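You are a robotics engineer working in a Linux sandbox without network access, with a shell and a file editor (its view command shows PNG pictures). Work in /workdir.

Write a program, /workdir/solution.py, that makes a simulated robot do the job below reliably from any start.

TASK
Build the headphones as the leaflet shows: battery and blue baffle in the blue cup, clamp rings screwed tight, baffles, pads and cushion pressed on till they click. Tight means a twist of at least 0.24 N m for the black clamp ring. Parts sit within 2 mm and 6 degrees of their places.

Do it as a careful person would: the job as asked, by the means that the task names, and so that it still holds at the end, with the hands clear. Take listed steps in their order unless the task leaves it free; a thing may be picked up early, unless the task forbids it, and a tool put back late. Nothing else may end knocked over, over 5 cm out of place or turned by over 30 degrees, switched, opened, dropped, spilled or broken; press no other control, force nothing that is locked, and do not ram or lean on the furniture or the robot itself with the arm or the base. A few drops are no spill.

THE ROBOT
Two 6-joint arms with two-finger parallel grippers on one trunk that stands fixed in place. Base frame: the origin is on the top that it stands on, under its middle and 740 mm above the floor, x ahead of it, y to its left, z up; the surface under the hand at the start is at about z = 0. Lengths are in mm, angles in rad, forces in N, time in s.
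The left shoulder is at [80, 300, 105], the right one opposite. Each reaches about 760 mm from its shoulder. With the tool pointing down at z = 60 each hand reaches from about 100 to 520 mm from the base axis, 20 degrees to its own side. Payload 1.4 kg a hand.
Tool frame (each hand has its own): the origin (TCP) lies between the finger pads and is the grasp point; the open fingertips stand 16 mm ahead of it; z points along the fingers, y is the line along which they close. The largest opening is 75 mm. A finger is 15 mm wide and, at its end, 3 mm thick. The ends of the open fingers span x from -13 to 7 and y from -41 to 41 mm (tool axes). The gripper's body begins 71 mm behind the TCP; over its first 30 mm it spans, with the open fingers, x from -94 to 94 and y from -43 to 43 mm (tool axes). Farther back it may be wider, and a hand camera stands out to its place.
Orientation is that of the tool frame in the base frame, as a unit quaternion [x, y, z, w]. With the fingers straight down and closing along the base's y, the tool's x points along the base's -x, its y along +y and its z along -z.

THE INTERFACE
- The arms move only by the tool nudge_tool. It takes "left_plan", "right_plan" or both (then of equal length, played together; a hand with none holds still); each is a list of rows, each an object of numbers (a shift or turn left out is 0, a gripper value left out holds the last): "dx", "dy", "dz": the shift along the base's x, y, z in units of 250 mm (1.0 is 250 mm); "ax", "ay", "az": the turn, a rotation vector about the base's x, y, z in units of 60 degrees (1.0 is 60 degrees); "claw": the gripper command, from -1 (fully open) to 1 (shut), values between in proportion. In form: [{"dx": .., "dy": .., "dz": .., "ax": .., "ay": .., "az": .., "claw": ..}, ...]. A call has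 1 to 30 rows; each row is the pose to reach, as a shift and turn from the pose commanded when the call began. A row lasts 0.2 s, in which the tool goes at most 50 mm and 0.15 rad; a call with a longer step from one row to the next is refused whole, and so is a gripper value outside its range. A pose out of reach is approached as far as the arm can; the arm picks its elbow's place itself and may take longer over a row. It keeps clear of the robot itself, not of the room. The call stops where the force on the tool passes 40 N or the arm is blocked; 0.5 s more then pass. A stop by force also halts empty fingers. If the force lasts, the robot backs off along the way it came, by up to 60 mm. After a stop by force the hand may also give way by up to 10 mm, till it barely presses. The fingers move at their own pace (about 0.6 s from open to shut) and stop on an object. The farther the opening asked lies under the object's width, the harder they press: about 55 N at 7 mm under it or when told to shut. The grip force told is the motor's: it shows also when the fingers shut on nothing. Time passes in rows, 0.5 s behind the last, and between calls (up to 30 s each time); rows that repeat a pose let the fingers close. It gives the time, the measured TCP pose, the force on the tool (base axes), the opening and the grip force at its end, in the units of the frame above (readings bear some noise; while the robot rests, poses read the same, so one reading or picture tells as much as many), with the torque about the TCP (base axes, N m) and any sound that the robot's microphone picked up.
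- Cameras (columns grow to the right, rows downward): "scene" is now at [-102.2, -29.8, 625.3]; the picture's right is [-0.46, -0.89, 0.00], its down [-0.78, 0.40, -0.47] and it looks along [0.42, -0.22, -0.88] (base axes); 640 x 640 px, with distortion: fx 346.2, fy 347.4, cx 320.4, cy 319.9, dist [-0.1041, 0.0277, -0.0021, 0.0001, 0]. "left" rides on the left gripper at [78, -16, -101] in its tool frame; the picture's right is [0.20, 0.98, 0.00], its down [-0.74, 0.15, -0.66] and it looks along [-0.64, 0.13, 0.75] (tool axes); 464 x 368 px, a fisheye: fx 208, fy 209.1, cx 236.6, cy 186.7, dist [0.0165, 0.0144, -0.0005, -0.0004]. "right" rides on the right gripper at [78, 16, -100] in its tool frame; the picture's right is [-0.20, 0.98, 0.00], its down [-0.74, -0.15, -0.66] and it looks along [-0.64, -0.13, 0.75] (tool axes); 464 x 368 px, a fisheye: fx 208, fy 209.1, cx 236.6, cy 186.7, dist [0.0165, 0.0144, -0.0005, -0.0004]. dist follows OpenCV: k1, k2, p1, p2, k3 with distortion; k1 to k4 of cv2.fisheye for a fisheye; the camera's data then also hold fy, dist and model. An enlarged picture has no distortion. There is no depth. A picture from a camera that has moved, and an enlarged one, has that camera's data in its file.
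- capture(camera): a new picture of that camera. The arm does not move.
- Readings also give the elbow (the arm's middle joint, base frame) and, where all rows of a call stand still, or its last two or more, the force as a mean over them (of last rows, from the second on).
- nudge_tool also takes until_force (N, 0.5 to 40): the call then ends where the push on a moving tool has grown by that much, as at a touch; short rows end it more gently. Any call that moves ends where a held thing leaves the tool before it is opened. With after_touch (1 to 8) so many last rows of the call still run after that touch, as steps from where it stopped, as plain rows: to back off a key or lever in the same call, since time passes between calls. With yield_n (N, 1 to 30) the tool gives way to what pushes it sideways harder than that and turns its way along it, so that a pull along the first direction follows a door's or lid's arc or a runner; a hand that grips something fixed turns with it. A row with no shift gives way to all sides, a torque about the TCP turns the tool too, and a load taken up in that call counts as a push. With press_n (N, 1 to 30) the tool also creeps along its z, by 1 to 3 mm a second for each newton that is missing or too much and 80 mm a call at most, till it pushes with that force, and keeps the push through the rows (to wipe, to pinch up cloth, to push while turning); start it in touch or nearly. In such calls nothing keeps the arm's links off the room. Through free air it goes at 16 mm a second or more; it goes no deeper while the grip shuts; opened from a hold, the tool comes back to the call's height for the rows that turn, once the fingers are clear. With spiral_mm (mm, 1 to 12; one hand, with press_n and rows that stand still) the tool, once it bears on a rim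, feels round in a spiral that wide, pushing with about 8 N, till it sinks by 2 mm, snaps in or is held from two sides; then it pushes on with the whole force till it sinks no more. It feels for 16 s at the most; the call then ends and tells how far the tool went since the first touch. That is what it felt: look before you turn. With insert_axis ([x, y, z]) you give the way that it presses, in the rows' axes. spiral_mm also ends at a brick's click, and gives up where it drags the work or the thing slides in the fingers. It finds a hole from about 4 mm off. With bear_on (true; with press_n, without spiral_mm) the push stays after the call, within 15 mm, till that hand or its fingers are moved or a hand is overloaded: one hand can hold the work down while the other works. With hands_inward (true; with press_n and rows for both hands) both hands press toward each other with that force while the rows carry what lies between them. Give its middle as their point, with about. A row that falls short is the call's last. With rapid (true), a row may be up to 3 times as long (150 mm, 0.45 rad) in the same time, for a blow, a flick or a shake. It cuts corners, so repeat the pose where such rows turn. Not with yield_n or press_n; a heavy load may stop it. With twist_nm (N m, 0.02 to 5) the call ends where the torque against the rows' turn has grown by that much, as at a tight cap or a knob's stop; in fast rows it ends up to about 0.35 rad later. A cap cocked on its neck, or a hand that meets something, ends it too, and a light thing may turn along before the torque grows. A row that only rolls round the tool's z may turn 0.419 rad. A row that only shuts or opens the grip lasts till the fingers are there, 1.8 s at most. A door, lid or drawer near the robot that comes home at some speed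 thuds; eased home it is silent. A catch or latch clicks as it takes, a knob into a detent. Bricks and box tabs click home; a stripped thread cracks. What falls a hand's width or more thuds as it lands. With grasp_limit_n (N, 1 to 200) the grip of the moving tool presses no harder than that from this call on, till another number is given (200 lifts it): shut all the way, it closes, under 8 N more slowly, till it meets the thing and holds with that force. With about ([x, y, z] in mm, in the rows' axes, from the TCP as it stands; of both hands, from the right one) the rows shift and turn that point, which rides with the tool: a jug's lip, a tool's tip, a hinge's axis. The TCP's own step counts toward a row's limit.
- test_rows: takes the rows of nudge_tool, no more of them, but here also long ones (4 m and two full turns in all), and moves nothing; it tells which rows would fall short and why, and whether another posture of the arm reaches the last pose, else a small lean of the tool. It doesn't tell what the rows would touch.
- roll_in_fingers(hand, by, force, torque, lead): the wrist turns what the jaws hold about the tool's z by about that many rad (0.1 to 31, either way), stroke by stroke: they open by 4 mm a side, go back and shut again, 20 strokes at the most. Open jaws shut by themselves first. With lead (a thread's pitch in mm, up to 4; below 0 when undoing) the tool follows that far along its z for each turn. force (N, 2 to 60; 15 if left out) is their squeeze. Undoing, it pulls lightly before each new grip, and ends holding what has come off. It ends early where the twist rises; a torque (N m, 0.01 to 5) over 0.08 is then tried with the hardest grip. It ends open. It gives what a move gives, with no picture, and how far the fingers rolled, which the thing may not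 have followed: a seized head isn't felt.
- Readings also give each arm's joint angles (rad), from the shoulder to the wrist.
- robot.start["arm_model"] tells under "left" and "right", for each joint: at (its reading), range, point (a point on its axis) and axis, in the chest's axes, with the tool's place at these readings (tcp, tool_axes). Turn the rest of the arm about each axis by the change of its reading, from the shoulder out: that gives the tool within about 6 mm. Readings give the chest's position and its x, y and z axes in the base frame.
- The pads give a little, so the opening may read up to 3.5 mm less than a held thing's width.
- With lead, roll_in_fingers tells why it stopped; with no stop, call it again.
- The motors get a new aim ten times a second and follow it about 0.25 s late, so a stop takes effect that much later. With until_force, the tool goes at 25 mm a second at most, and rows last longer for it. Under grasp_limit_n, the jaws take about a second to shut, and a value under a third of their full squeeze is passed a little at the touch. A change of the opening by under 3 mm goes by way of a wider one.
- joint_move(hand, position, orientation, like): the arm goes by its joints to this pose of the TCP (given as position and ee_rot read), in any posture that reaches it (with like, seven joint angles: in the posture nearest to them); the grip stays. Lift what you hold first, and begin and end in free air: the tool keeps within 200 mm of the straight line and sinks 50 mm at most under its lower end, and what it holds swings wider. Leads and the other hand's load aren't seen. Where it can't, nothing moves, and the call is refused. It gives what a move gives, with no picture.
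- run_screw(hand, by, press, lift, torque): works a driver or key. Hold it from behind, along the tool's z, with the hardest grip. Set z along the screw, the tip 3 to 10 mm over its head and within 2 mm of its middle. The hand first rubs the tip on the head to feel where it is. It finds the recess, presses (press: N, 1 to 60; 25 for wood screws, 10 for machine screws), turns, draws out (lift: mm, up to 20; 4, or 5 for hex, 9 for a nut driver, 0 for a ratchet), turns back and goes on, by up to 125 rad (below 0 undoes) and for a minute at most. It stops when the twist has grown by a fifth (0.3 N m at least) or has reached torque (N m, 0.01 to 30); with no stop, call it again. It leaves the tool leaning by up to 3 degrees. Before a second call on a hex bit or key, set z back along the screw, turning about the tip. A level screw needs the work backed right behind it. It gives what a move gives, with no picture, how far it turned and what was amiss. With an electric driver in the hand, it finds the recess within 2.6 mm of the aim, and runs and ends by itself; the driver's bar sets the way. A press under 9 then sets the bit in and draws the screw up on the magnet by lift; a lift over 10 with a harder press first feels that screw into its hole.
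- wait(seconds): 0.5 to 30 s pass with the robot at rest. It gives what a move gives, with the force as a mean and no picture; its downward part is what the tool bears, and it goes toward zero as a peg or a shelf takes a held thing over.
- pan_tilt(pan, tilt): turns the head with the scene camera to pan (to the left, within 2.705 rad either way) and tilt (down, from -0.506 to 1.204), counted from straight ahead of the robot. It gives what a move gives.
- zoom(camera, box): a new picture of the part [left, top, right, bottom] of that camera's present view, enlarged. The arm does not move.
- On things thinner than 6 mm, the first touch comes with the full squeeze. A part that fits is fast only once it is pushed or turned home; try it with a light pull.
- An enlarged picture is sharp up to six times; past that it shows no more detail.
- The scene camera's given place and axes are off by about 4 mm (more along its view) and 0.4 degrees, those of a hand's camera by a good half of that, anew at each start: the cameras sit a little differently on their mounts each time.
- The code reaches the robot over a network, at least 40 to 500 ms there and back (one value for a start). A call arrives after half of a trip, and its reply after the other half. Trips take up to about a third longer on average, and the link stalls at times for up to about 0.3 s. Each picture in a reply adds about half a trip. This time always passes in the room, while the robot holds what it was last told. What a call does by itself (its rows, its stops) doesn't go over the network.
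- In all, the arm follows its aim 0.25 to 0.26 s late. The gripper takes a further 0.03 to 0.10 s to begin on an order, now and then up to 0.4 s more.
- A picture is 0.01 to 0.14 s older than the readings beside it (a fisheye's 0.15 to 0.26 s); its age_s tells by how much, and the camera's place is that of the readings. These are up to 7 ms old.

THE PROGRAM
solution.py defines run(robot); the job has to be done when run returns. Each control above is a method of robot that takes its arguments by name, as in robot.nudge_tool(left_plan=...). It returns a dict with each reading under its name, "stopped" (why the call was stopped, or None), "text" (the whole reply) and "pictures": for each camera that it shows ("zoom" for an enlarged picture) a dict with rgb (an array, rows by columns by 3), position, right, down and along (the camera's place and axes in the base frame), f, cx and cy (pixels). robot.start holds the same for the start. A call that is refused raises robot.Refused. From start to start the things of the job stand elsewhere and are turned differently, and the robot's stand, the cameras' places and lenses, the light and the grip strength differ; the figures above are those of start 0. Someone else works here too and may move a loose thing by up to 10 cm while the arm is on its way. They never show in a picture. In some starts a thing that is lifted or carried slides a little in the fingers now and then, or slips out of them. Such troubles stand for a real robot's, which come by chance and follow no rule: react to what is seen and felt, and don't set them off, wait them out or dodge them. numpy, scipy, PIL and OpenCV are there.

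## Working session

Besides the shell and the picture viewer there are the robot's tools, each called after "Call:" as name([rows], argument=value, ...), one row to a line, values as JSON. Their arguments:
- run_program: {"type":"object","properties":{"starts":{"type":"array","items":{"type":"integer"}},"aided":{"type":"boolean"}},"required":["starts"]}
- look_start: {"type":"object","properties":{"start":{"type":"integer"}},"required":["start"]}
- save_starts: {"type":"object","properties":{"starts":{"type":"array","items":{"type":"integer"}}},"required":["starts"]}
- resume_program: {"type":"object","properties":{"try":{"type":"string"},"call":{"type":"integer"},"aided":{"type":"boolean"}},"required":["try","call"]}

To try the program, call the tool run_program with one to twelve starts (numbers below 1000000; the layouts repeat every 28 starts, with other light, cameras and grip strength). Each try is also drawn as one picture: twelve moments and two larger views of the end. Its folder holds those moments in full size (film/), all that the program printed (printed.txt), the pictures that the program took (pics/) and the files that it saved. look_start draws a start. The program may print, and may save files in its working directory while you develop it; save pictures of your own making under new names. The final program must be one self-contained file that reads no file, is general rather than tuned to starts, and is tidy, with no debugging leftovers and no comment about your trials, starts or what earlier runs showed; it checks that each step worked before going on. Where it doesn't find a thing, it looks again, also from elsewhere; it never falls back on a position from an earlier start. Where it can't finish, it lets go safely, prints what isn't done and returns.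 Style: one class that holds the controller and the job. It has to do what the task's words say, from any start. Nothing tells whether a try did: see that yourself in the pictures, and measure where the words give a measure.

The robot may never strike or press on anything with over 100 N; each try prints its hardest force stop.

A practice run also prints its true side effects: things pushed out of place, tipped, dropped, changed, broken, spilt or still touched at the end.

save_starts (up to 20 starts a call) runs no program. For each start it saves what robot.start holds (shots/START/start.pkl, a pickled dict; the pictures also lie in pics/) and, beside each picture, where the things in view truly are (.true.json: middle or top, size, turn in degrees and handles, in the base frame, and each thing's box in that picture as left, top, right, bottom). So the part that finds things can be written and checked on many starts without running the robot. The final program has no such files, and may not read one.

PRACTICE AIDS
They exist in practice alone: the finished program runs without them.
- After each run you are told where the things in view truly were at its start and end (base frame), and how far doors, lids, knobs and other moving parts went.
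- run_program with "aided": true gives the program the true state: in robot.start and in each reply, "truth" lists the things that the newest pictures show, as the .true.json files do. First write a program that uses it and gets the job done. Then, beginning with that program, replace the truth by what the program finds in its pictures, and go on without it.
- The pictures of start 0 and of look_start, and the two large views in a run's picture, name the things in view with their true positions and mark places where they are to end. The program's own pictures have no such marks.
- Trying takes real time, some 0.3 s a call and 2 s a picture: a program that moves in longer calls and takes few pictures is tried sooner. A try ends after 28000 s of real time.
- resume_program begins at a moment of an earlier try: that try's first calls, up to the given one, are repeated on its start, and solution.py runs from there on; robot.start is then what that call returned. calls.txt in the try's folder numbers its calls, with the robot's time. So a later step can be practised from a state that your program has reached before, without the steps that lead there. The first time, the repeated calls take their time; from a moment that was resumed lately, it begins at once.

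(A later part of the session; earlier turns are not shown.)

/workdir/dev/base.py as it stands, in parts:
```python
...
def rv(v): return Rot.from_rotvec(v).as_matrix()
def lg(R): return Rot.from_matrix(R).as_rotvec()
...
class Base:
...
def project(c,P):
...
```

```bash
cd /workdir; cat > dev/mont.py <<'E'
import cv2,numpy as np
def mont(ims,cols,path,size=None,labels=None,bgr=False):
    if size: ims=[cv2.resize(i,(size,int(size*i.shape[0]/i.shape[1])),interpolation=cv2.INTER_AREA) for i in ims]
    H=max(i.shape[0] for i in ims); W=max(i.shape[1] for i in ims); rows=-(-len(ims)//cols)
    M=np.zeros((rows*H,cols*W,3),np.uint8)
    for k,i in enumerate(ims):
        y,x=k//cols*H,k%cols*W; M[y:y+i.shape[0],x:x+i.shape[1]]=i if bgr else i[...,::-1]
        if labels: cv2.putText(M,str(labels[k]),(x+4,y+16),0,.5,(0,255,255),1,cv2.LINE_AA)
    cv2.imwrite(path,M)
E
python3 - <<'E'
import sys; sys.path.insert(0,'dev')
from mont import *; import pickle
d=pickle.load(open('runs/005_start4/data.pkl','rb')); P=d['pics']
print([(i,p['tag']) for i,p in enumerate(P)])
mont([p['rgb'] for p in P[:8]],4,'pics/a.png',labels=range(8))
I=[i for i,p in enumerate(P) if p['tag'].endswith('z') and i>=8]
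I=[I[0],I[1],I[4]]+I[12:]
mont([P[i]['rgb'] for i in I],4,'pics/b.png',labels=I)
E
```

```text
[(0, 'fing'), (1, 'fingz'), (2, 'fing'), (3, 'fingz'), (4, 'fing'), (5, 'fingz'), (6, 'fing'), (7, 'fingz'), (8, 'cup'), (9, 'cupz'), (10, 'cup'), (11, 'cupz'), (12, 'cup'), (13, 'cupz'), (14, 'cup'), (15, 'cupz'), (16, 'cup'), (17, 'cupz'), (18, 'cup'), (19, 'cupz'), (20, 'cup'), (21, 'cupz'), (22, 'cup'), (23, 'cupz'), (24, 'cup'), (25, 'cupz'), (26, 'cup'), (27, 'cupz'), (28, 'cup'), (29, 'cupz'), (30, 'cup2'), (31, 'cup2z'), (32, 'cup2'), (33, 'cup2z'), (34, 'band'), (35, 'bandz'), (36, 'module'), (37, 'modulez'), (38, 'driver'), (39, 'driverz'), (40, 'grille'), (41, 'grillez'), (42, 'ring'), (43, 'ringz'), (44, 'pad'), (45, 'padz')]
```

View /workdir/pics/a.png

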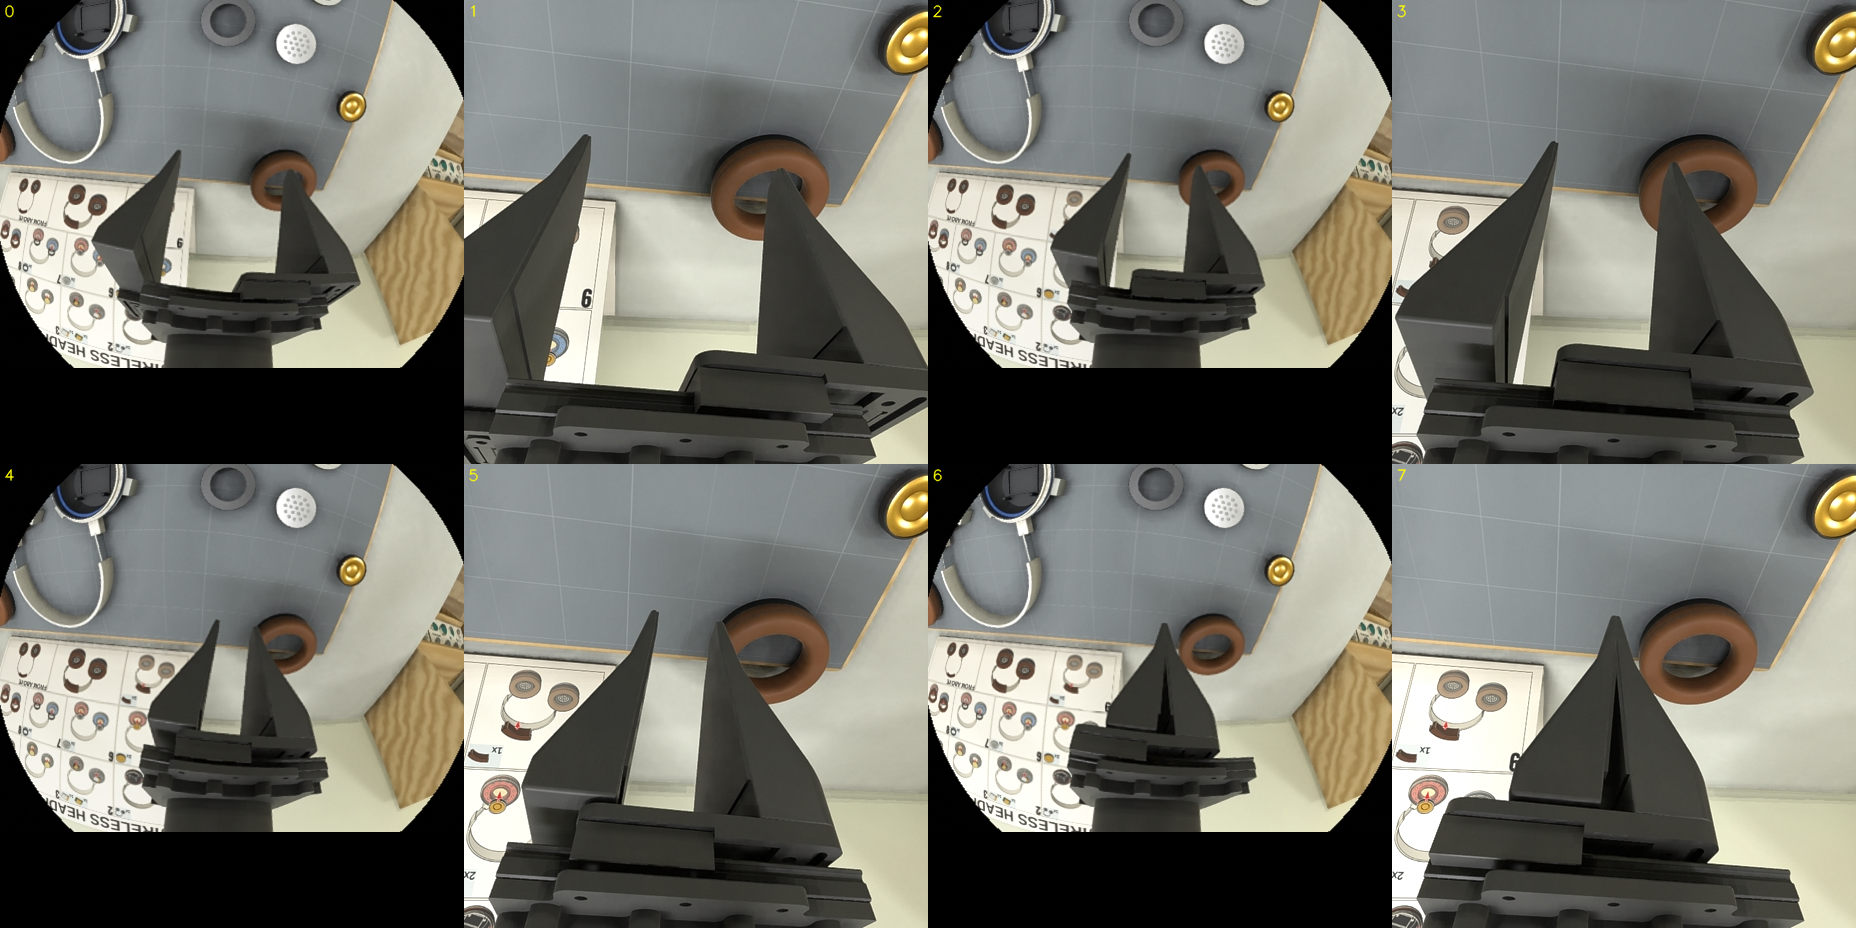

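View /workdir/pics/b.png

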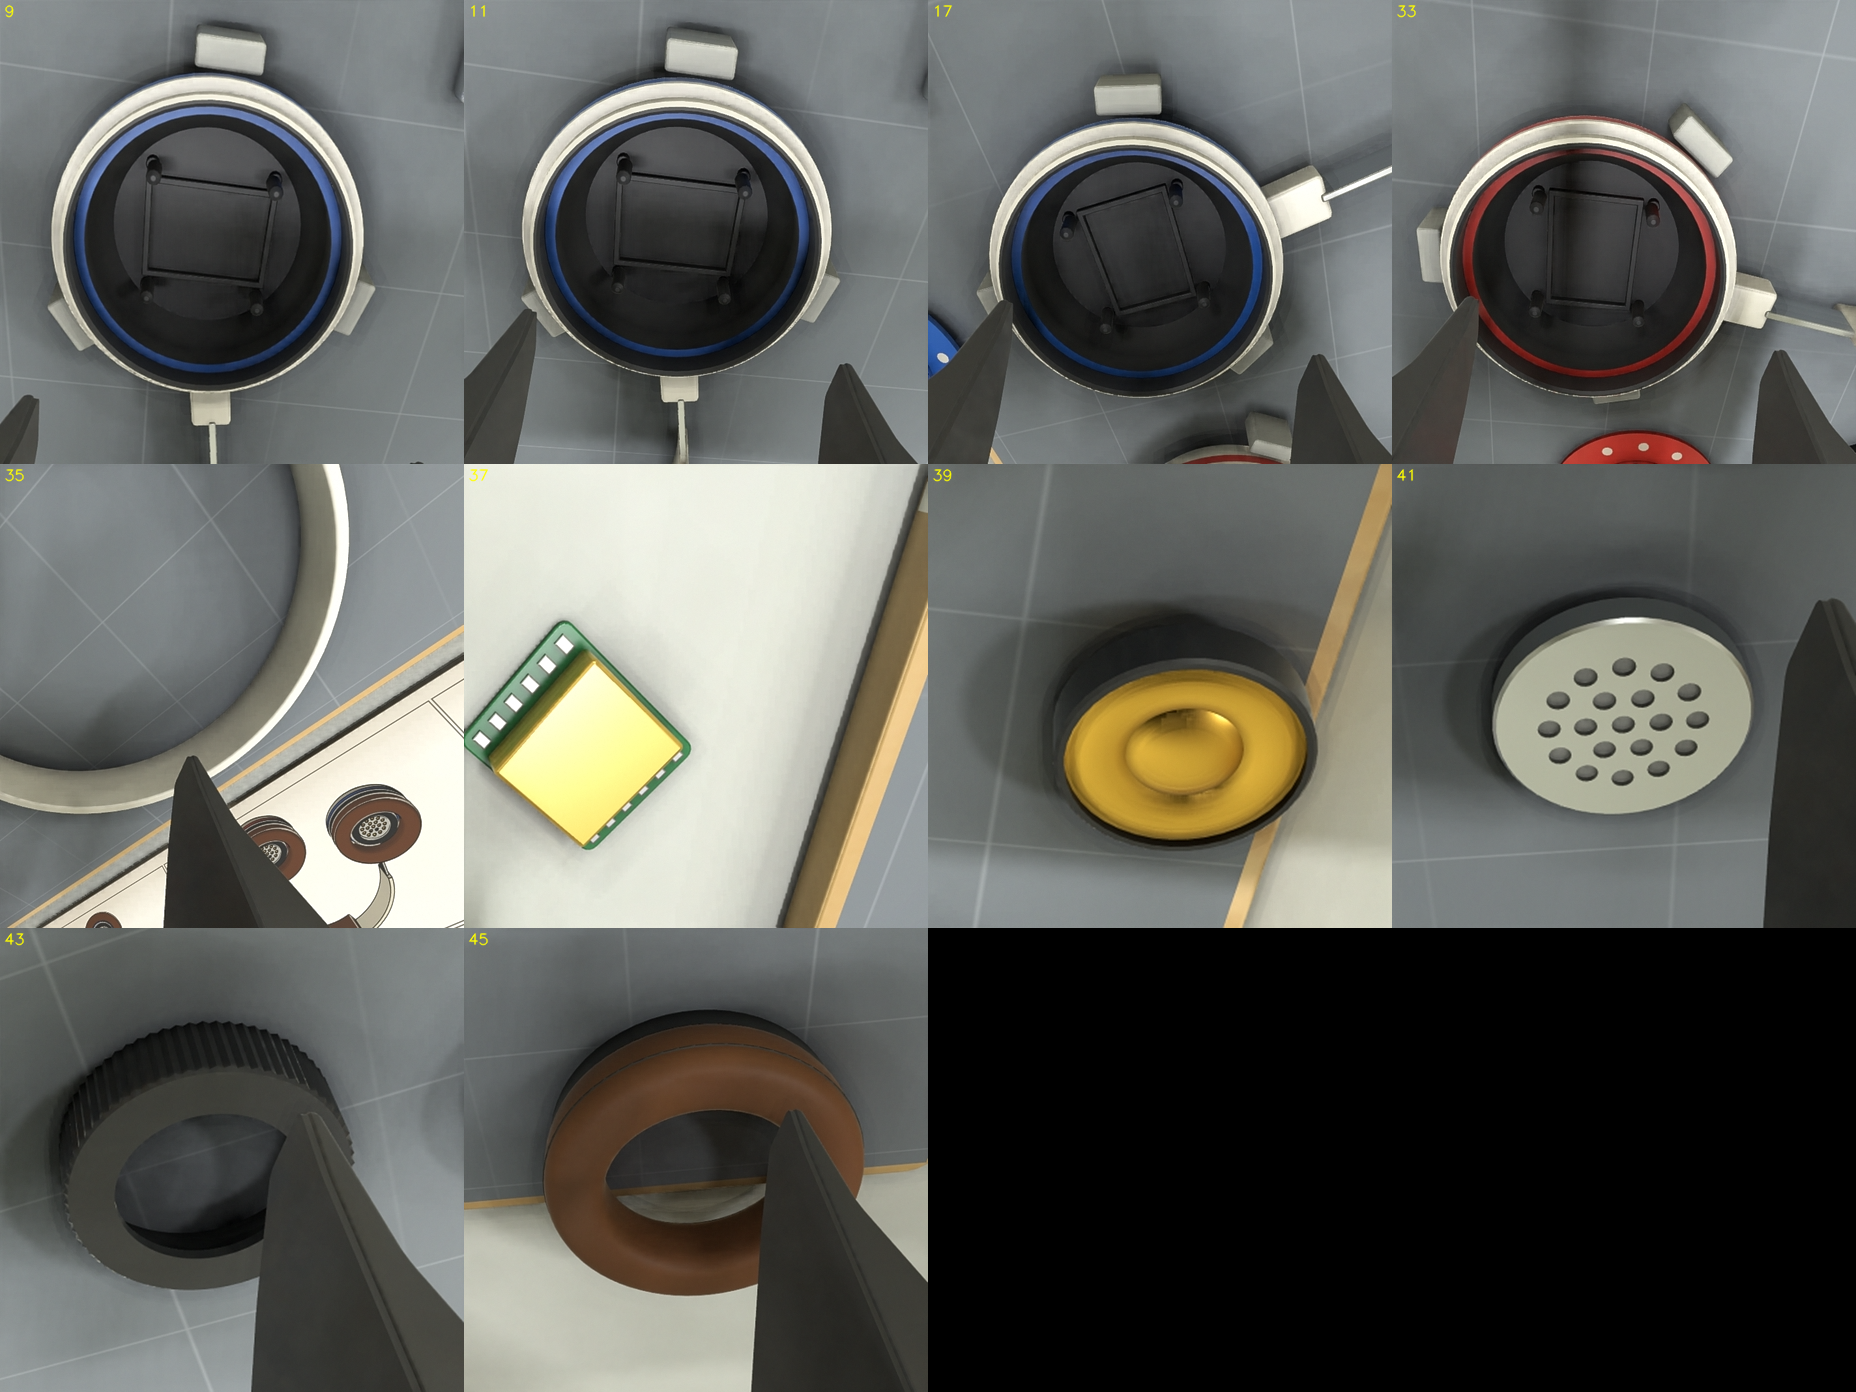

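```bash
cd /workdir; python3 - <<'E'
import sys; sys.path.insert(0,'dev')
from base import *
np.set_printoptions(precision=2,suppress=True,linewidth=200)
for run,h in(('005_start4','left'),('005_start3','right')):
  d=pickle.load(open(f'runs/{run}/data.pkl','rb'))
  for l in d['log']:
    if l['name']=='nudge_tool':
        r=l['r']; p,R=l['cmd'][h]; q=np.array(r[h+'_position']); Q=Rot.from_quat(r[h+'_ee_rot']).as_matrix()
        ex={k:v for k,v in r.items() if not any(k.endswith(x) for x in('position','rot','force','torque','width','angles','elbow','axes','tilt','time_s','text','truth','stopped'))}
        print(r['time_s'],len(l['k'][h+'_plan']),p,q-p,np.degrees(lg(Q@R.T)),np.array(r[h+'_joint angles'])[[0,1,3,4,5,6]],r[h+'_grip_width'],{k[:25]:v for k,v in ex.items() if 'allow' not in k} or '')
E
```

```text
1.0 1 [396.6 296.  145.8] [-1.1 -0.3  2.1] [ 0.   -0.57  0.  ] [0.01 0.44 1.19 1.51 1.57 0.01] 75.1 
2.1 1 [396.6 296.  145.8] [-1.  -0.2  2.2] [ 0.   -0.57  0.  ] [0.01 0.44 1.19 1.51 1.57 0.01] 75.1 
4.9 1 [396.6 296.  145.8] [-0.9 -0.2  2.3] [ 0.   -0.57  0.  ] [0.01 0.44 1.19 1.51 1.57 0.01] 45.0 
7.6 1 [396.6 296.  145.8] [-0.9 -0.2  2.2] [ 0.   -0.57  0.  ] [0.01 0.44 1.19 1.51 1.57 0.01] 22.7 
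10.5 1 [396.6 296.  145.8] [-0.8 -0.2  2.2] [ 0.   -0.57  0.  ] [0.01 0.44 1.19 1.51 1.57 0.01] 0.2 
13.4 1 [396.6 296.  145.8] [-0.8 -0.1  2.2] [ 0.   -0.57  0.  ] [0.01 0.44 1.19 1.51 1.57 0.01] 74.7 
15.4 5 [290. 130. 148.] [ 1.5 -0.9 -1.2] [-0.34  0.34 -0.23] [0.55 0.21 1.51 1.43 1.56 0.55] 74.7 
18.2 2 [290. 130.  98.] [ 0.8 -1.4  1.2] [-0.46  0.11 -0.23] [0.55 0.2  1.71 1.23 1.56 0.55] 74.7 
21.5 5 [290. 130.  98.] [-1.6  2.4  0.2] [-0.11  0.03  0.77] [0.63 0.21 1.69 1.23 1.57 0.04] 74.7 
25.1 6 [290. 130.  98.] [ 0.8  0.4 -1.4] [0.14 0.18 0.33] [ 0.72  0.2   1.72  1.23  1.57 -0.58] 74.7 
28.9 6 [290. 130.  98.] [ 0.8  0.4 -1.4] [0.03 0.16 0.35] [ 0.78  0.11  1.82  1.21  1.57 -1.22] 74.7 
31.9 3 [290. 130. 128.] [-0.3  2.3 -5.1] [0.65 0.79 0.55] [ 0.79  0.06  1.77  1.33  1.57 -1.51] 74.7 
35.9 8 [290. 130. 158.] [-1.5  0.3  0.1] [-0.19 -0.43 -0.56] [ 0.73  0.18  1.49  1.46  1.57 -0.58] 74.7 
40.5 11 [290. 130.  98.] [-0.3 -0.6 -1.1] [ 0.39  0.51 -0.29] [ 0.65 -0.02  1.94  0.99  1.75  0.62] 74.7 
44.0 5 [290. 130.  98.] [-1.   1.3  0.3] [ 0.34 -0.39 -0.63] [0.51 0.13 1.79 1.22 1.58 1.  ] 74.7 
47.2 4 [290. 130.  98.] [ 1.3 -1.1 -1.1] [ 0.35  0.32 -0.32] [0.48 0.07 1.86 1.21 1.57 1.48] 74.7 
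51.2 8 [290. 130.  98.] [0.2 2.  0.5] [ 0.06 -0.43  0.45] [0.49 0.39 1.53 1.44 1.46 0.49] 74.7 
55.0 7 [290.   0.  98.] [-1.8  2.   2.1] [-0.21  0.09  0.55] [0.9  0.59 1.16 1.39 1.57 0.11] 74.7 
58.8 7 [290.   0.  98.] [ 0.8  0.  -3.6] [0.41 0.24 0.54] [ 0.98  0.58  1.2   1.37  1.57 -0.61] 74.7 
62.3 9 [448.  65.  98.] [-60.2 -23.5   2.2] [ -0.23  -0.89 -23.56] [ 0.69  0.8   0.8   1.52  1.57 -0.22] 74.7 {'left hand out of reach, a': 'row 6 (row 6: joint 4 at its end (1 is at the shoulder); short by 7.0 mm and 0.035 rad)'}
66.5 9 [140. -44. 100.] [-58.1 -22.2   1.5] [ -1.04  -0.2  -23.32] [ 1.54  0.53  1.24  1.35  1.57 -0.21] 74.7 
67.7 1 [140. -44.  60.] [-58.2 -24.3   4. ] [ -1.21  -0.22 -23.32] [ 1.54  0.54  1.37  1.21  1.57 -0.21] 74.7 
70.3 1 [140. -44. 100.] [-58.1 -22.1  -0.2] [ -0.32  -0.04 -23.32] [ 1.54  0.54  1.23  1.36  1.57 -0.21] 74.7 
74.1 14 [361. 441. 100.] [-60.3 -24.8  -0.2] [  0.46  -0.49 -23.5 ] [-0.39  0.13  1.78  1.22  1.57 -0.36] 74.7 
75.3 1 [361. 441.  75.] [-58.3 -23.8   3.5] [  0.79  -0.89 -23.61] [-0.39  0.14  1.85  1.12  1.57 -0.36] 74.7 
77.9 1 [361. 441. 100.] [-61.1 -24.9  -4.3] [  0.06   0.25 -23.5 ] [-0.39  0.14  1.79  1.21  1.57 -0.36] 74.7 
79.5 3 [308. 353. 100.] [-56.4 -21.8  -0.7] [  0.05  -0.46 -23.31] [-0.1  -0.14  2.06  1.22  1.57 -0.29] 74.7 
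80.7 1 [308. 353.  74.] [-57.6 -22.1   1.8] [  0.21  -0.91 -23.2 ] [-0.1  -0.14  2.15  1.12  1.57 -0.29] 74.7 
83.3 1 [308. 353. 100.] [-60.8 -22.7  -4.2] [ -0.28   0.43 -23.2 ] [-0.1  -0.14  2.07  1.22  1.57 -0.29] 74.7 
84.9 3 [297. 280. 100.] [-57.7 -22.8  -1.2] [ -0.14  -0.57 -23.05] [ 0.28 -0.18  2.09  1.22  1.57 -0.21] 74.7 
86.1 1 [297. 280.  75.] [-57.1 -23.1   0.7] [ -0.15  -0.8  -23.08] [ 0.28 -0.16  2.17  1.12  1.57 -0.2 ] 74.7 
88.6 1 [297. 280. 100.] [-59.9 -22.6  -4.8] [  0.02   0.46 -23.05] [ 0.28 -0.17  2.1   1.22  1.57 -0.2 ] 74.7 
90.8 6 [487. 382. 100.] [-60.4 -25.1   0.3] [  0.54  -0.76 -23.5 ] [-0.11  0.55  1.22  1.36  1.57 -0.33] 74.7 
92.1 1 [487. 382.  82.] [-58.7 -24.5   3.8] [  0.55  -0.88 -23.39] [-0.12  0.55  1.28  1.3   1.57 -0.33] 74.7 
94.8 1 [487. 382. 100.] [-60.1 -24.6  -0.4] [  0.4   -0.54 -23.39] [-0.12  0.55  1.22  1.36  1.57 -0.33] 74.7 
0.8 1 [ 212.6 -515.4  150.4] [-1.2  0.2 -1.9] [ 0.23  0.11 -0.12] [-0.83  0.08  1.66  1.42  1.58 -0.83] 75.0 
1.6 1 [ 212.6 -515.4  150.4] [-1.1  0.2 -1.8] [ 0.11 -0.   -0.11] [-0.83  0.07  1.66  1.41  1.58 -0.83] 75.0 
2.9 1 [ 212.6 -515.4  150.4] [-1.4 -0.4 -0.5] [ 0.11 -0.   -0.23] [-0.83  0.08  1.65  1.42  1.58 -0.83] 44.9 
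4.1 1 [ 212.6 -515.4  150.4] [-1.3 -0.4 -0.4] [-0.    0.11 -0.23] [-0.83  0.07  1.65  1.42  1.58 -0.83] 23.2 
5.4 1 [ 212.6 -515.4  150.4] [-1.3 -0.4 -0.4] [-0.    0.11 -0.23] [-0.83  0.07  1.65  1.42  1.58 -0.83] 0.1 
6.8 1 [ 212.6 -515.4  150.4] [-1.3 -0.5 -0.3] [-0.    0.11 -0.23] [-0.83  0.07  1.65  1.42  1.58 -0.83] 75.0 
9.2 9 [ 290. -200.  148.] [-4.7 -3.1 -1.7] [0.23 0.11 0.11] [0.34 0.06 1.68 1.4  1.57 0.34] 75.0 
10.5 2 [ 290. -200.   98.] [-1.3 -0.8  3.3] [ 0.46 -0.46  0.11] [0.35 0.06 1.85 1.21 1.57 0.34] 75.0 
12.3 5 [ 290. -200.   98.] [-1.1 -1.5 -0.4] [ 0.11  0.03 -0.55] [ 0.43  0.08  1.84  1.21  1.57 -0.16] 75.0 
14.4 6 [ 290. -200.   98.] [ 2.  -0.4 -0.9] [ 0.04  0.32 -0.74] [ 0.53  0.05  1.89  1.21  1.57 -0.76] 75.0 
16.5 6 [ 290. -200.   98.] [ 1.3  0.2 -1.6] [-0.17  0.38 -0.51] [ 0.58 -0.05  1.99  1.21  1.57 -1.41] 75.0 
17.9 3 [ 290. -200.  128.] [-0.3 -0.4 -4.4] [-0.29  0.76 -0.45] [ 0.58 -0.11  1.93  1.33  1.57 -1.71] 75.0 
20.4 8 [ 290. -200.  158.] [-1.4  0.3  0. ] [ 0.14 -0.18  0.56] [ 0.54  0.03  1.67  1.44  1.57 -0.77] 75.0 
23.5 11 [ 290. -200.   98.] [ 0.9  1.6 -1.2] [-0.1   0.28  0.68] [ 0.43 -0.17  2.08  0.96  1.69  0.4 ] 75.0 
25.5 5 [ 290. -200.   98.] [-0.6 -0.2 -1.8] [-0.   -0.47  0.52] [0.29 0.03 1.91 1.2  1.57 0.78] 75.0 
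27.1 4 [ 290. -200.   98.] [ 1.6  1.8 -1.2] [-0.05 -0.1   0.58] [ 0.25 -0.03  1.96  1.2   1.57  1.24] 75.0 
29.6 8 [ 290. -200.   98.] [-0.3 -1.1  0.5] [-0.06 -0.54 -0.45] [0.3  0.28 1.67 1.41 1.5  0.31] 75.0 
31.8 7 [290. -70.  98.] [-2.8 -1.6  1.5] [ 0.23  0.35 -0.66] [ 0.79  0.37  1.49  1.29  1.56 -0.  ] 75.0 
34.1 7 [290. -70.  98.] [ 0.7 -0.3 -2.4] [-0.25  0.4  -0.38] [ 0.87  0.34  1.55  1.26  1.57 -0.72] 75.0 
36.8 9 [ 448. -135.   98.] [-6.1  4.4  2.1] [ 0.53 -1.16  3.15] [ 0.43  0.8   0.81  1.51  1.57 -0.13] 75.0 {'right hand out of reach, ': 'row 9 (row 9: joint 4 at its end (1 is at the shoulder); short by 8.0 mm and 0.052 rad)'}
39.2 7 [228.  15. 100.] [-9.5 -1.1 -3. ] [-0.28  0.24  2.91] [ 1.1   0.49  1.32  1.34  1.57 -0.03] 75.0 
40.0 1 [228.  15.  72.] [-7.9  3.8  2.4] [ 0.9  -0.39  2.75] [ 1.11  0.49  1.4   1.23  1.57 -0.02] 75.0 
41.1 1 [228.  15. 100.] [-9.6  0.6 -1.8] [-0.06  0.1   2.75] [ 1.11  0.5   1.31  1.34  1.57 -0.02] 75.0 
42.3 3 [130.  10. 100.] [-5.6  1.2 -2. ] [-0.47  0.22  2.5 ] [ 1.37  0.36  1.51  1.28  1.57 -0.02] 75.0 
43.3 2 [130.  10.  59.] [-5.4  2.3  3.7] [ 0.81 -0.09  2.42] [ 1.37  0.36  1.65  1.12  1.57 -0.02] 75.0 
44.5 2 [130.  10. 100.] [-6.7 -1.3 -5.1] [-0.86  0.34  2.58] [ 1.37  0.35  1.53  1.28  1.57 -0.02] 75.0 
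47.9 14 [ 415. -437.  100.] [-9.2  4.1  3.7] [-0.31 -0.41  3.27] [-0.36  0.56  1.19  1.38  1.57 -0.05] 75.0 
48.7 1 [ 415. -437.   75.] [-5.3  2.6  5.6] [-0.48 -0.73  3.16] [-0.36  0.57  1.26  1.29  1.57 -0.05] 75.0 
49.7 1 [ 415. -437.  100.] [-8.3  4.4 -0.7] [-0.13 -0.09  3.16] [-0.36  0.57  1.19  1.38  1.57 -0.04] 75.0 
51.0 3 [ 308. -423.  100.] [-7.4  3.  -2.2] [-0.06  0.25  2.73] [-0.46  0.16  1.76  1.23  1.57 -0.04] 75.0 
51.8 1 [ 308. -423.   74.] [-6.6  2.   1.7] [-0.49 -0.59  2.73] [-0.46  0.16  1.84  1.12  1.57 -0.04] 75.0 
52.8 1 [ 308. -423.  100.] [-8.5  2.9 -4.7] [0.1  0.45 2.73] [-0.46  0.16  1.77  1.22  1.57 -0.04] 75.0 
55.9 12 [318.  53. 100.] [ -9.9 -14.5   0.8] [ 1.29 -0.76 -0.96] [0.94 0.81 0.78 1.52 1.57 0.01] 75.0 {'right hand out of reach, ': 'row 12 (row 12: joint 4 at its end (1 is at the shoulder); short by 20.0 mm and 0.052 rad)'}
56.7 1 [318.  53.  73.] [-11.2 -17.3  -6. ] [-0.46  0.41 -0.96] [0.93 0.81 0.92 1.42 1.57 0.01] 75.0 
57.8 1 [318.  53. 100.] [ -8.8 -15.3   0.1] [ 1.29 -0.76 -0.86] [0.93 0.81 0.78 1.52 1.57 0.01] 75.0 
60.4 10 [ 434. -325.  100.] [-10.4 -14.5   1. ] [-0.25 -0.57 -0.53] [-0.1   0.54  1.23  1.36  1.57 -0.03] 75.0 
61.2 1 [ 434. -325.   82.] [ -8.2 -16.    3.2] [-0.38 -1.02 -0.53] [-0.11  0.54  1.29  1.29  1.57 -0.03] 75.0 
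62.2 1 [ 434. -325.  100.] [ -9.9 -15.8  -0.3] [-0.36 -0.56 -0.53] [-0.11  0.54  1.24  1.35  1.57 -0.03] 75.0 
```

```bash
cd /workdir
cat > dev/geo.py <<'E'
from base import *
import cv2
from mont import mont
from scipy.optimize import least_squares
from scipy.ndimage import map_coordinates
np.set_printoptions(precision=2,suppress=True,linewidth=200)
def mk(p,R=np.eye(3)):
    T=np.eye(4); T[:3,:3]=R; T[:3,3]=p; return T
def camT(c): return mk(c['position'],np.array([c['right'],c['down'],c['along']]).T)
def orth(T):
    T=T.copy(); u,_,v=np.linalg.svd(T[:3,:3]); T[:3,:3]=u@v; return T
def withT(c,T):
    c=dict(c); c['position']=T[:3,3]; c['right'],c['down'],c['along']=T[:3,:3].T; return c
def circ(r,z,n=180,c=(0,0)):
    a=np.arange(n)*2*np.pi/n
    return np.c_[c[0]+r*np.cos(a),c[1]+r*np.sin(a),np.full(n,z)],np.c_[-np.sin(a),np.cos(a),np.zeros(n)]
def samp(im,u):
    u=u.astype(np.float32); sh=u.shape[:-1]; u=u.reshape(-1,sh[-1],2)
    return cv2.remap(im,u[...,0],u[...,1],cv2.INTER_LINEAR,borderMode=cv2.BORDER_REPLICATE).reshape(sh+im.shape[2:])
def proj2(c,P,T):
    u=project(c,P); t=project(c,P+.1*T)-u; t/=np.linalg.norm(t,axis=1)[:,None]+1e-9
    return u,np.c_[-t[:,1],t[:,0]]   # normal = outward for ccw seen from above
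def edge(c,P,T,w,W,sig=None):
    im=c.setdefault('_f',cv2.GaussianBlur(c['rgb'].astype(np.float32),(0,0),.7))
    u,n=proj2(c,P,T); s=np.arange(-W,W+.01,.5); pts=u[:,None]+s[None,:,None]*n[:,None]
    g=samp(im,pts+.5*n[:,None])-samp(im,pts-.5*n[:,None])
    g=np.linalg.norm(g,axis=2) if w is None else g@np.array(w,float)
    sc=g*np.exp(-s**2/(2*(sig or W)**2)); k=np.clip(sc.argmax(1),1,len(s)-2); i=np.arange(len(u))
    a,b,d=g[i,k-1],g[i,k],g[i,k+1]; ok=(b>=a)&(b>=d)&(b>2.5)
    off=s[k]+.5*np.clip(.5*(a-d)/np.minimum(a-2*b+d,-1e-6),-1,1)
    H,Wd=im.shape[:2]; ok&=(u[:,0]>3)&(u[:,0]<Wd-4)&(u[:,1]>3)&(u[:,1]<H-4)
    return u+off[:,None]*n,n,ok,b
def draw(c,Ps,scale=2,col=(0,255,0)):
    im=cv2.resize(c['rgb'],None,fx=scale,fy=scale,interpolation=cv2.INTER_CUBIC)
    for P in Ps:
        for u in (project(c,P)+.5)*scale-.5: cv2.circle(im,(int(u[0]*16),int(u[1]*16)),10,col,-1,cv2.LINE_AA,4)
    return im
def step(T,x): return mk(T[:3,3]+x[:3],rv(x[3:]/100)@T[:3,:3])
def fitcam(c,model,Ws=(8,4,2,2),free=6,prior=1e-3):
    T=orth(camT(c)); c.setdefault('_f',cv2.GaussianBlur(c['rgb'].astype(np.float32),(0,0),.7))
    for W in Ws:
        cc=withT(c,T); E=[(P,)+edge(cc,P,Tn,w,W) for P,Tn,w in model]
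        P=np.vstack([e[0][e[3]] for e in E]); U=np.vstack([e[1][e[3]] for e in E]); N=np.vstack([e[2][e[3]] for e in E])
        f=lambda x: np.r_[((project(withT(c,step(T,np.r_[x,np.zeros(6-free)])),P)-U)*N).sum(1),prior*x]
        r=least_squares(f,np.zeros(free),loss='cauchy',f_scale=max(.3,W/6)); T=step(T,np.r_[r.x,np.zeros(6-free)])
    return withT(c,T),r.fun[:-free]
def loadpic(path):
    import json
    c=json.load(open(path+'.json')); c={k:np.array(v) if isinstance(v,list) else v for k,v in c.items()}
    c['rgb']=cv2.imread(path+'.png')[...,::-1].copy(); return c
E
python3 - <<'E'
import sys; sys.path.insert(0,'dev')
from geo import *
# scene zoom of start 1: frame at (308,65)
c=loadpic('runs/003_start1/pics/008_zoom')
def ray(c,u,z):
    d=np.array(c['along'])+(u[0]-c['cx'])/c['f']*np.array(c['right'])+(u[1]-c['cy'])/c['f']*np.array(c['down']); return c['position']+d*(z-c['position'][2])/d[2]
for u in [(72,388),(264,385),(344,430),(540,428),(170,310),(441,352),(340,108),(183,220),(505,245)]: print(u,ray(c,u,40))
c=loadpic('runs/003_start1/pics/009_zoom')
for u in [(100,275),(491,270),(295,113),(125,270),(464,275),(240,255),(396,277),(213,365),(370,388)]: print(u,ray(c,u,40),ray(c,u,17))
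cv2.imwrite('pics/a.png',cv2.resize(c['rgb'][60:540,60:540,::-1],None,fx=2.2,fy=2.2,interpolation=cv2.INTER_CUBIC))
E
```

```text
(72, 388) [228.86 170.2   40.  ]
(264, 385) [248.54  82.28  40.  ]
(344, 430) [232.21  41.2   40.  ]
(540, 428) [251.46 -47.45  40.  ]
(170, 310) [280.73 135.11  40.  ]
(441, 352) [283.32   3.55  40.  ]
(340, 108) [420.86  77.09  40.  ]
(183, 220) [334.3  140.97  40.  ]
(505, 245) [351.33 -18.2   40.  ]
(100, 275) [228.41 170.57  40.  ] [241.35 176.81  17.  ]
(491, 270) [247.97  81.85  40.  ] [261.67  84.59  17.  ]
(295, 113) [281.38 136.46  40.  ] [296.41 141.36  17.  ]
(125, 270) [230.88 165.22  40.  ] [243.92 171.25  17.  ]
(464, 275) [245.38  87.72  40.  ] [258.99  90.69  17.  ]
(240, 255) [240.21 139.99  40.  ] [253.61 145.02  17.  ]
(396, 277) [241.68 103.09  40.  ] [255.14 106.66  17.  ]
(213, 365) [210.4 139.1  40. ] [222.63 144.1   17.  ]
(370, 388) [211.75 102.61  40.  ] [224.03 106.17  17.  ]
```

View /workdir/pics/a.png

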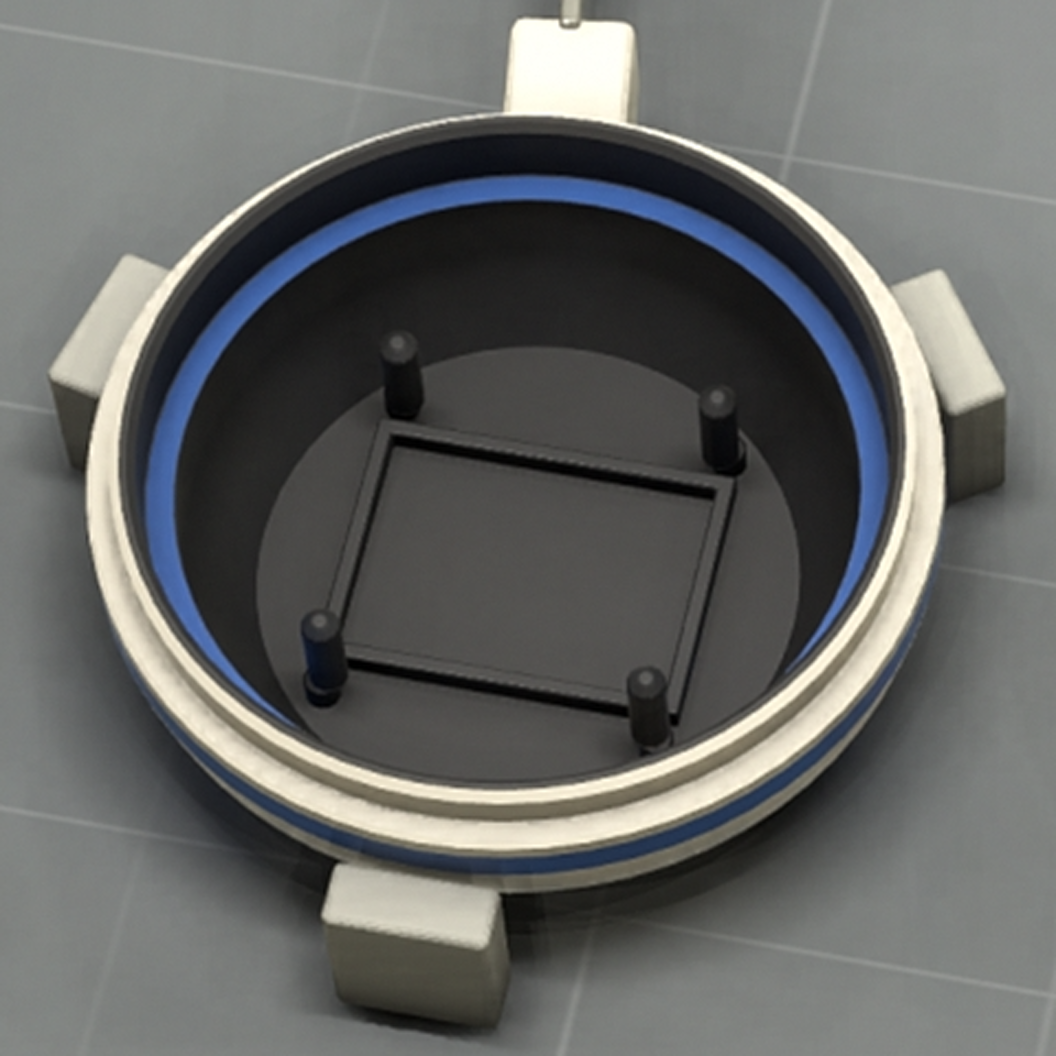

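```bash
cd /workdir; cat >> dev/geo.py <<'E'
def shift_search(c,model,S=60,st=2):
    im=cv2.GaussianBlur(c['rgb'].astype(np.float32),(0,0),2.0); gx=cv2.Sobel(im,-1,1,0)/8; gy=cv2.Sobel(im,-1,0,1)/8
    g=np.arange(-S,S+1,st); sh=np.stack(np.meshgrid(g,g),-1).reshape(-1,2); tot=0
    for P,T,w in model:
        u,n=proj2(c,P[::4],T[::4]); pts=sh[:,None]+u[None]
        v=samp(gx,pts)*n[None,:,:1]+samp(gy,pts)*n[None,:,1:]
        v=np.linalg.norm(v,axis=2) if w is None else v@np.array(w,float)
        tot=tot+np.clip(v,-5,5).sum(1)
    d=sh[tot.argmax()]; P=np.vstack([m[0] for m in model]).mean(0); T=orth(camT(c))
    u=project(c,P)
    r=least_squares(lambda x: project(withT(c,mk(T[:3,3],T[:3,:3]@rv([x[0],x[1],0]))),P)-u-d,[0,0])
    return withT(c,mk(T[:3,3],T[:3,:3]@rv([*r.x,0])))
def sweep(cams,centre,rs,zs,mask=None):
    a=np.arange(120)*2*np.pi/120; out=np.zeros((len(zs),len(rs)))
    for c,ce in zip(cams,centre):
        im=cv2.GaussianBlur(c['rgb'].astype(np.float32),(0,0),.6); im=np.log(im+15)
        m=np.sqrt((cv2.Sobel(im,-1,1,0)**2+cv2.Sobel(im,-1,0,1)**2).sum(2)); m=np.minimum(m,1.5)
        for k,z in enumerate(zs):
            P=np.stack([ce[0]+rs[:,None]*np.cos(a),ce[1]+rs[:,None]*np.sin(a),np.full((len(rs),120),z)],-1)
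            out[k]+=samp(m,project(c,P)).mean(1)
    return out/len(cams)
E
python3 - <<'E'
import sys; sys.path.insert(0,'dev')
from geo import *
C=[]
for run,y0,sg in(('005_start4',65,1),('005_start3',-135,-1)):
    for p in pickle.load(open(f'runs/{run}/data.pkl','rb'))['pics']:
        if p['tag'] in('cupz','cup2z'):
            s=sg if p['tag']=='cupz' else -sg
            p['ce']=(288,y0+66*s); p['s']=s; p['pos0']=p['position']; p['T0']=orth(camT(p)); C.append(p)
def model(c,g):
    w=np.array([-1,0,1.])*c['s']; ce=c['ce']
    return [circ(g[0],g[1],120,ce)+(w,),circ(g[2],g[1],120,ce)+(-w,),circ(g[3],g[4],120,ce)+([.6,.6,.6],),circ(g[5],g[6],120,ce)+([-.6,-.6,-.6],)]
g=np.array([37.3,35,40.5,41.5,43,46,38])
C=[fitcam(shift_search(c,model(c,g)[:2]),model(c,g)[:2],(10,6,4,3))[0] for c in C]
for it in range(6):
    E=[]
    for c in C:
        E.append([edge(c,P,T,w,4 if it<3 else 2) for P,T,w in model(c,g)])
    def f(x):
        gg=g+np.r_[x[:4],0,0,x[4]]; R=[]
        for k,c in enumerate(C):
            cc=withT(c,step(camT(c),x[5+6*k:11+6*k]))
            for (P,T,w),(U,N,ok,b) in zip(model(c,gg),E[k]): R.append(((project(cc,P)-U)*N).sum(1)[ok])
        return np.r_[np.concatenate(R),.01*x]
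    from scipy.sparse import lil_matrix
    n=[sum(e[2].sum() for e in Ek) for Ek in E]; nx=5+6*len(C); S=lil_matrix((sum(n)+nx,nx)); o=0
    for k,m in enumerate(n): S[o:o+m,:5]=1; S[o:o+m,5+6*k:11+6*k]=1; o+=m
    for k in range(nx): S[o+k,k]=1
    r=least_squares(f,np.zeros(nx),jac_sparsity=S,loss='cauchy',f_scale=.4,max_nfev=15)
    g=g+np.r_[r.x[:4],0,0,r.x[4]]; C=[withT(c,step(camT(c),r.x[5+6*k:11+6*k])) for k,c in enumerate(C)]
    print(g,np.median(abs(r.fun)))
for c in C: c.pop('_f',0)
pickle.dump(C,open('dev/cups.pkl','wb'))
rs=np.arange(24,50,.05); zs=np.arange(46,12,-.1)
S=sweep(C,[c['ce'] for c in C],rs,zs)
from scipy.ndimage import maximum_filter
for i,j in zip(*np.nonzero((S==maximum_filter(S,(25,15)))&(S>.3))): print('r %.2f z %.1f  %.2f'%(rs[j],zs[i],S[i,j]))
a=cv2.applyColorMap(np.uint8(255*S/S.max()),cv2.COLORMAP_TURBO); a=cv2.resize(a,None,fx=1.3,fy=2.6)
mont([a[...,::-1],draw(C[4],[m[0] for m in model(C[4],g)])],2,'pics/a.png')
E
```

```text
[37.26 35.05 40.56 41.43 43.   46.   38.13] 0.0
[37.29 35.02 40.55 41.47 43.   46.   38.09] 0.0
[37.3  35.02 40.58 41.43 43.   46.   38.12] 0.0
[37.29 35.07 40.64 41.45 43.   46.   38.13] 0.0
[37.29 35.04 40.6  41.46 43.   46.   38.12] 0.0
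[37.27 35.06 40.62 41.45 43.   46.   38.11] 0.0
```

View /workdir/pics/a.png

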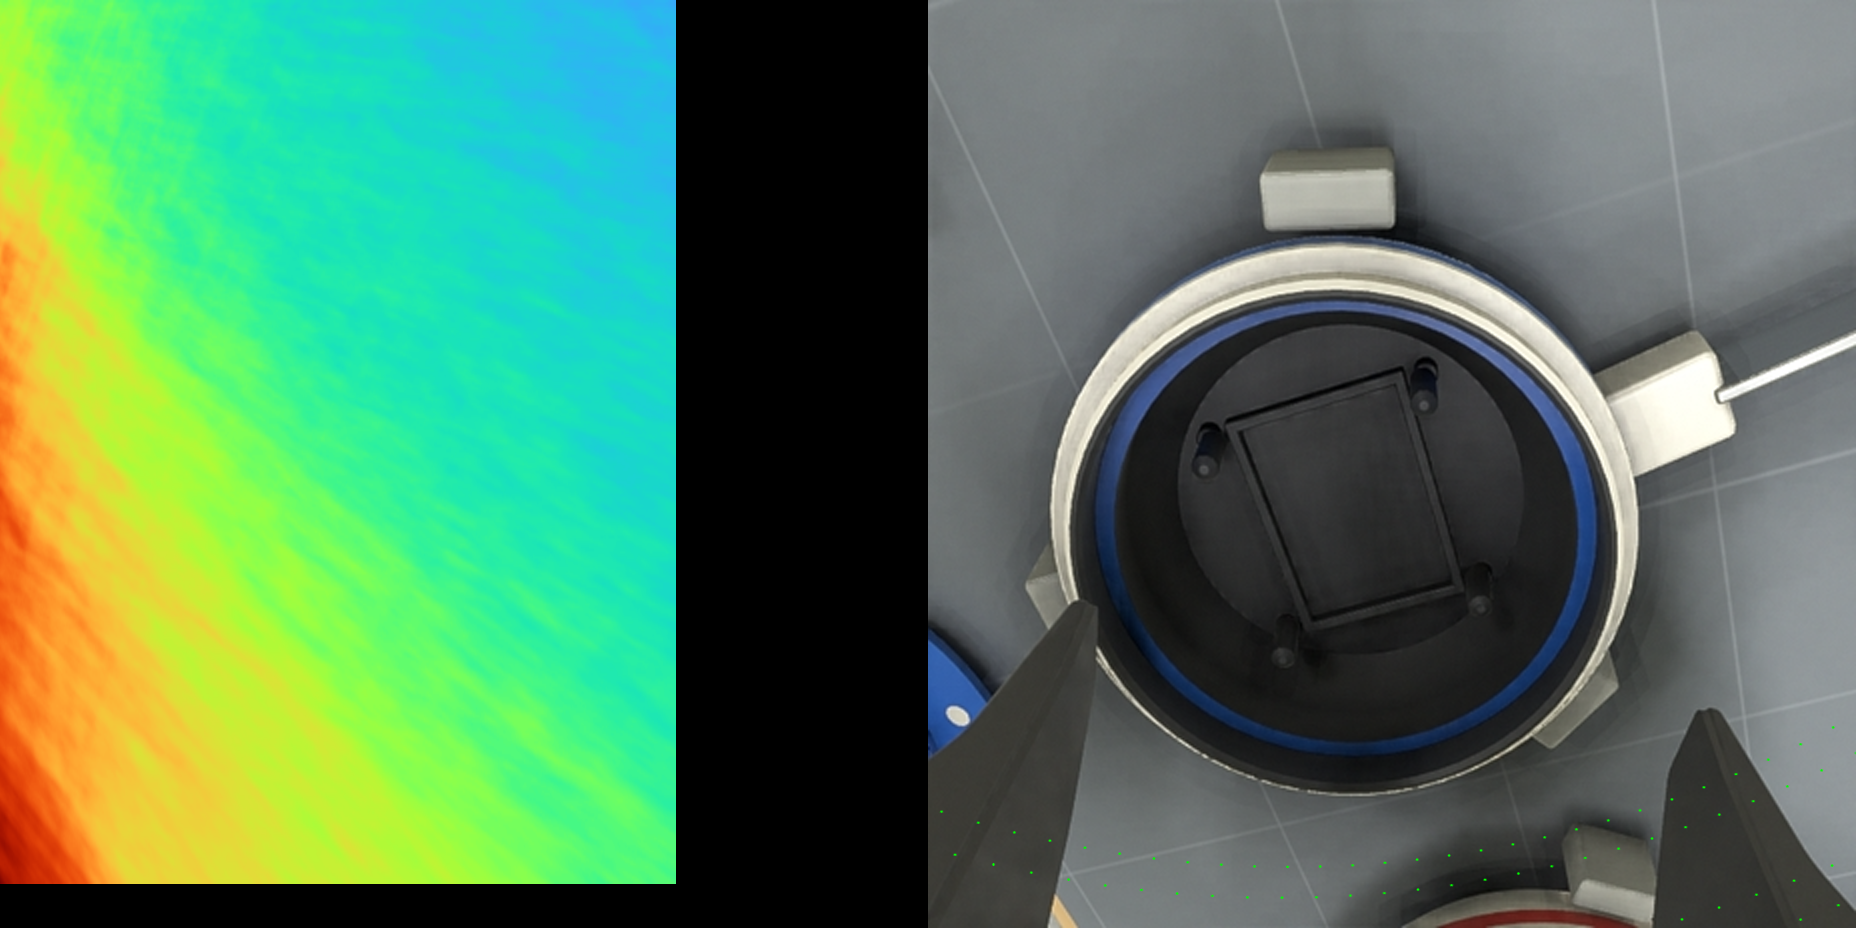

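```bash
cd /workdir; python3 - <<'E'
import sys; sys.path.insert(0,'dev')
from geo import *
P=pickle.load(open(f'runs/005_start4/data.pkl','rb'))['pics']
ims=[]
for c in (P[11],P[17]):
    ce=(288,131); w=np.array([-1,0,1.]); m=[circ(37.3,35,120,ce)+(w,),circ(40.5,35,120,ce)+(-w,)]
    ims.append(draw(c,[x[0] for x in m],1))
    c2=shift_search(c,m); ims.append(draw(c2,[x[0] for x in m],1))
    c3,r=fitcam(c2,m,(10,)); ims.append(draw(c3,[x[0] for x in m],1)); print(c3['position'],c['position'],len(r))
mont(ims,3,'pics/a.png')
E
```

```text
[261.56 159.19 118.59] [212.6 114.1 200.1] 216
[269.3  219.84 179.86] [308.2 208.5 197.3] 146
```

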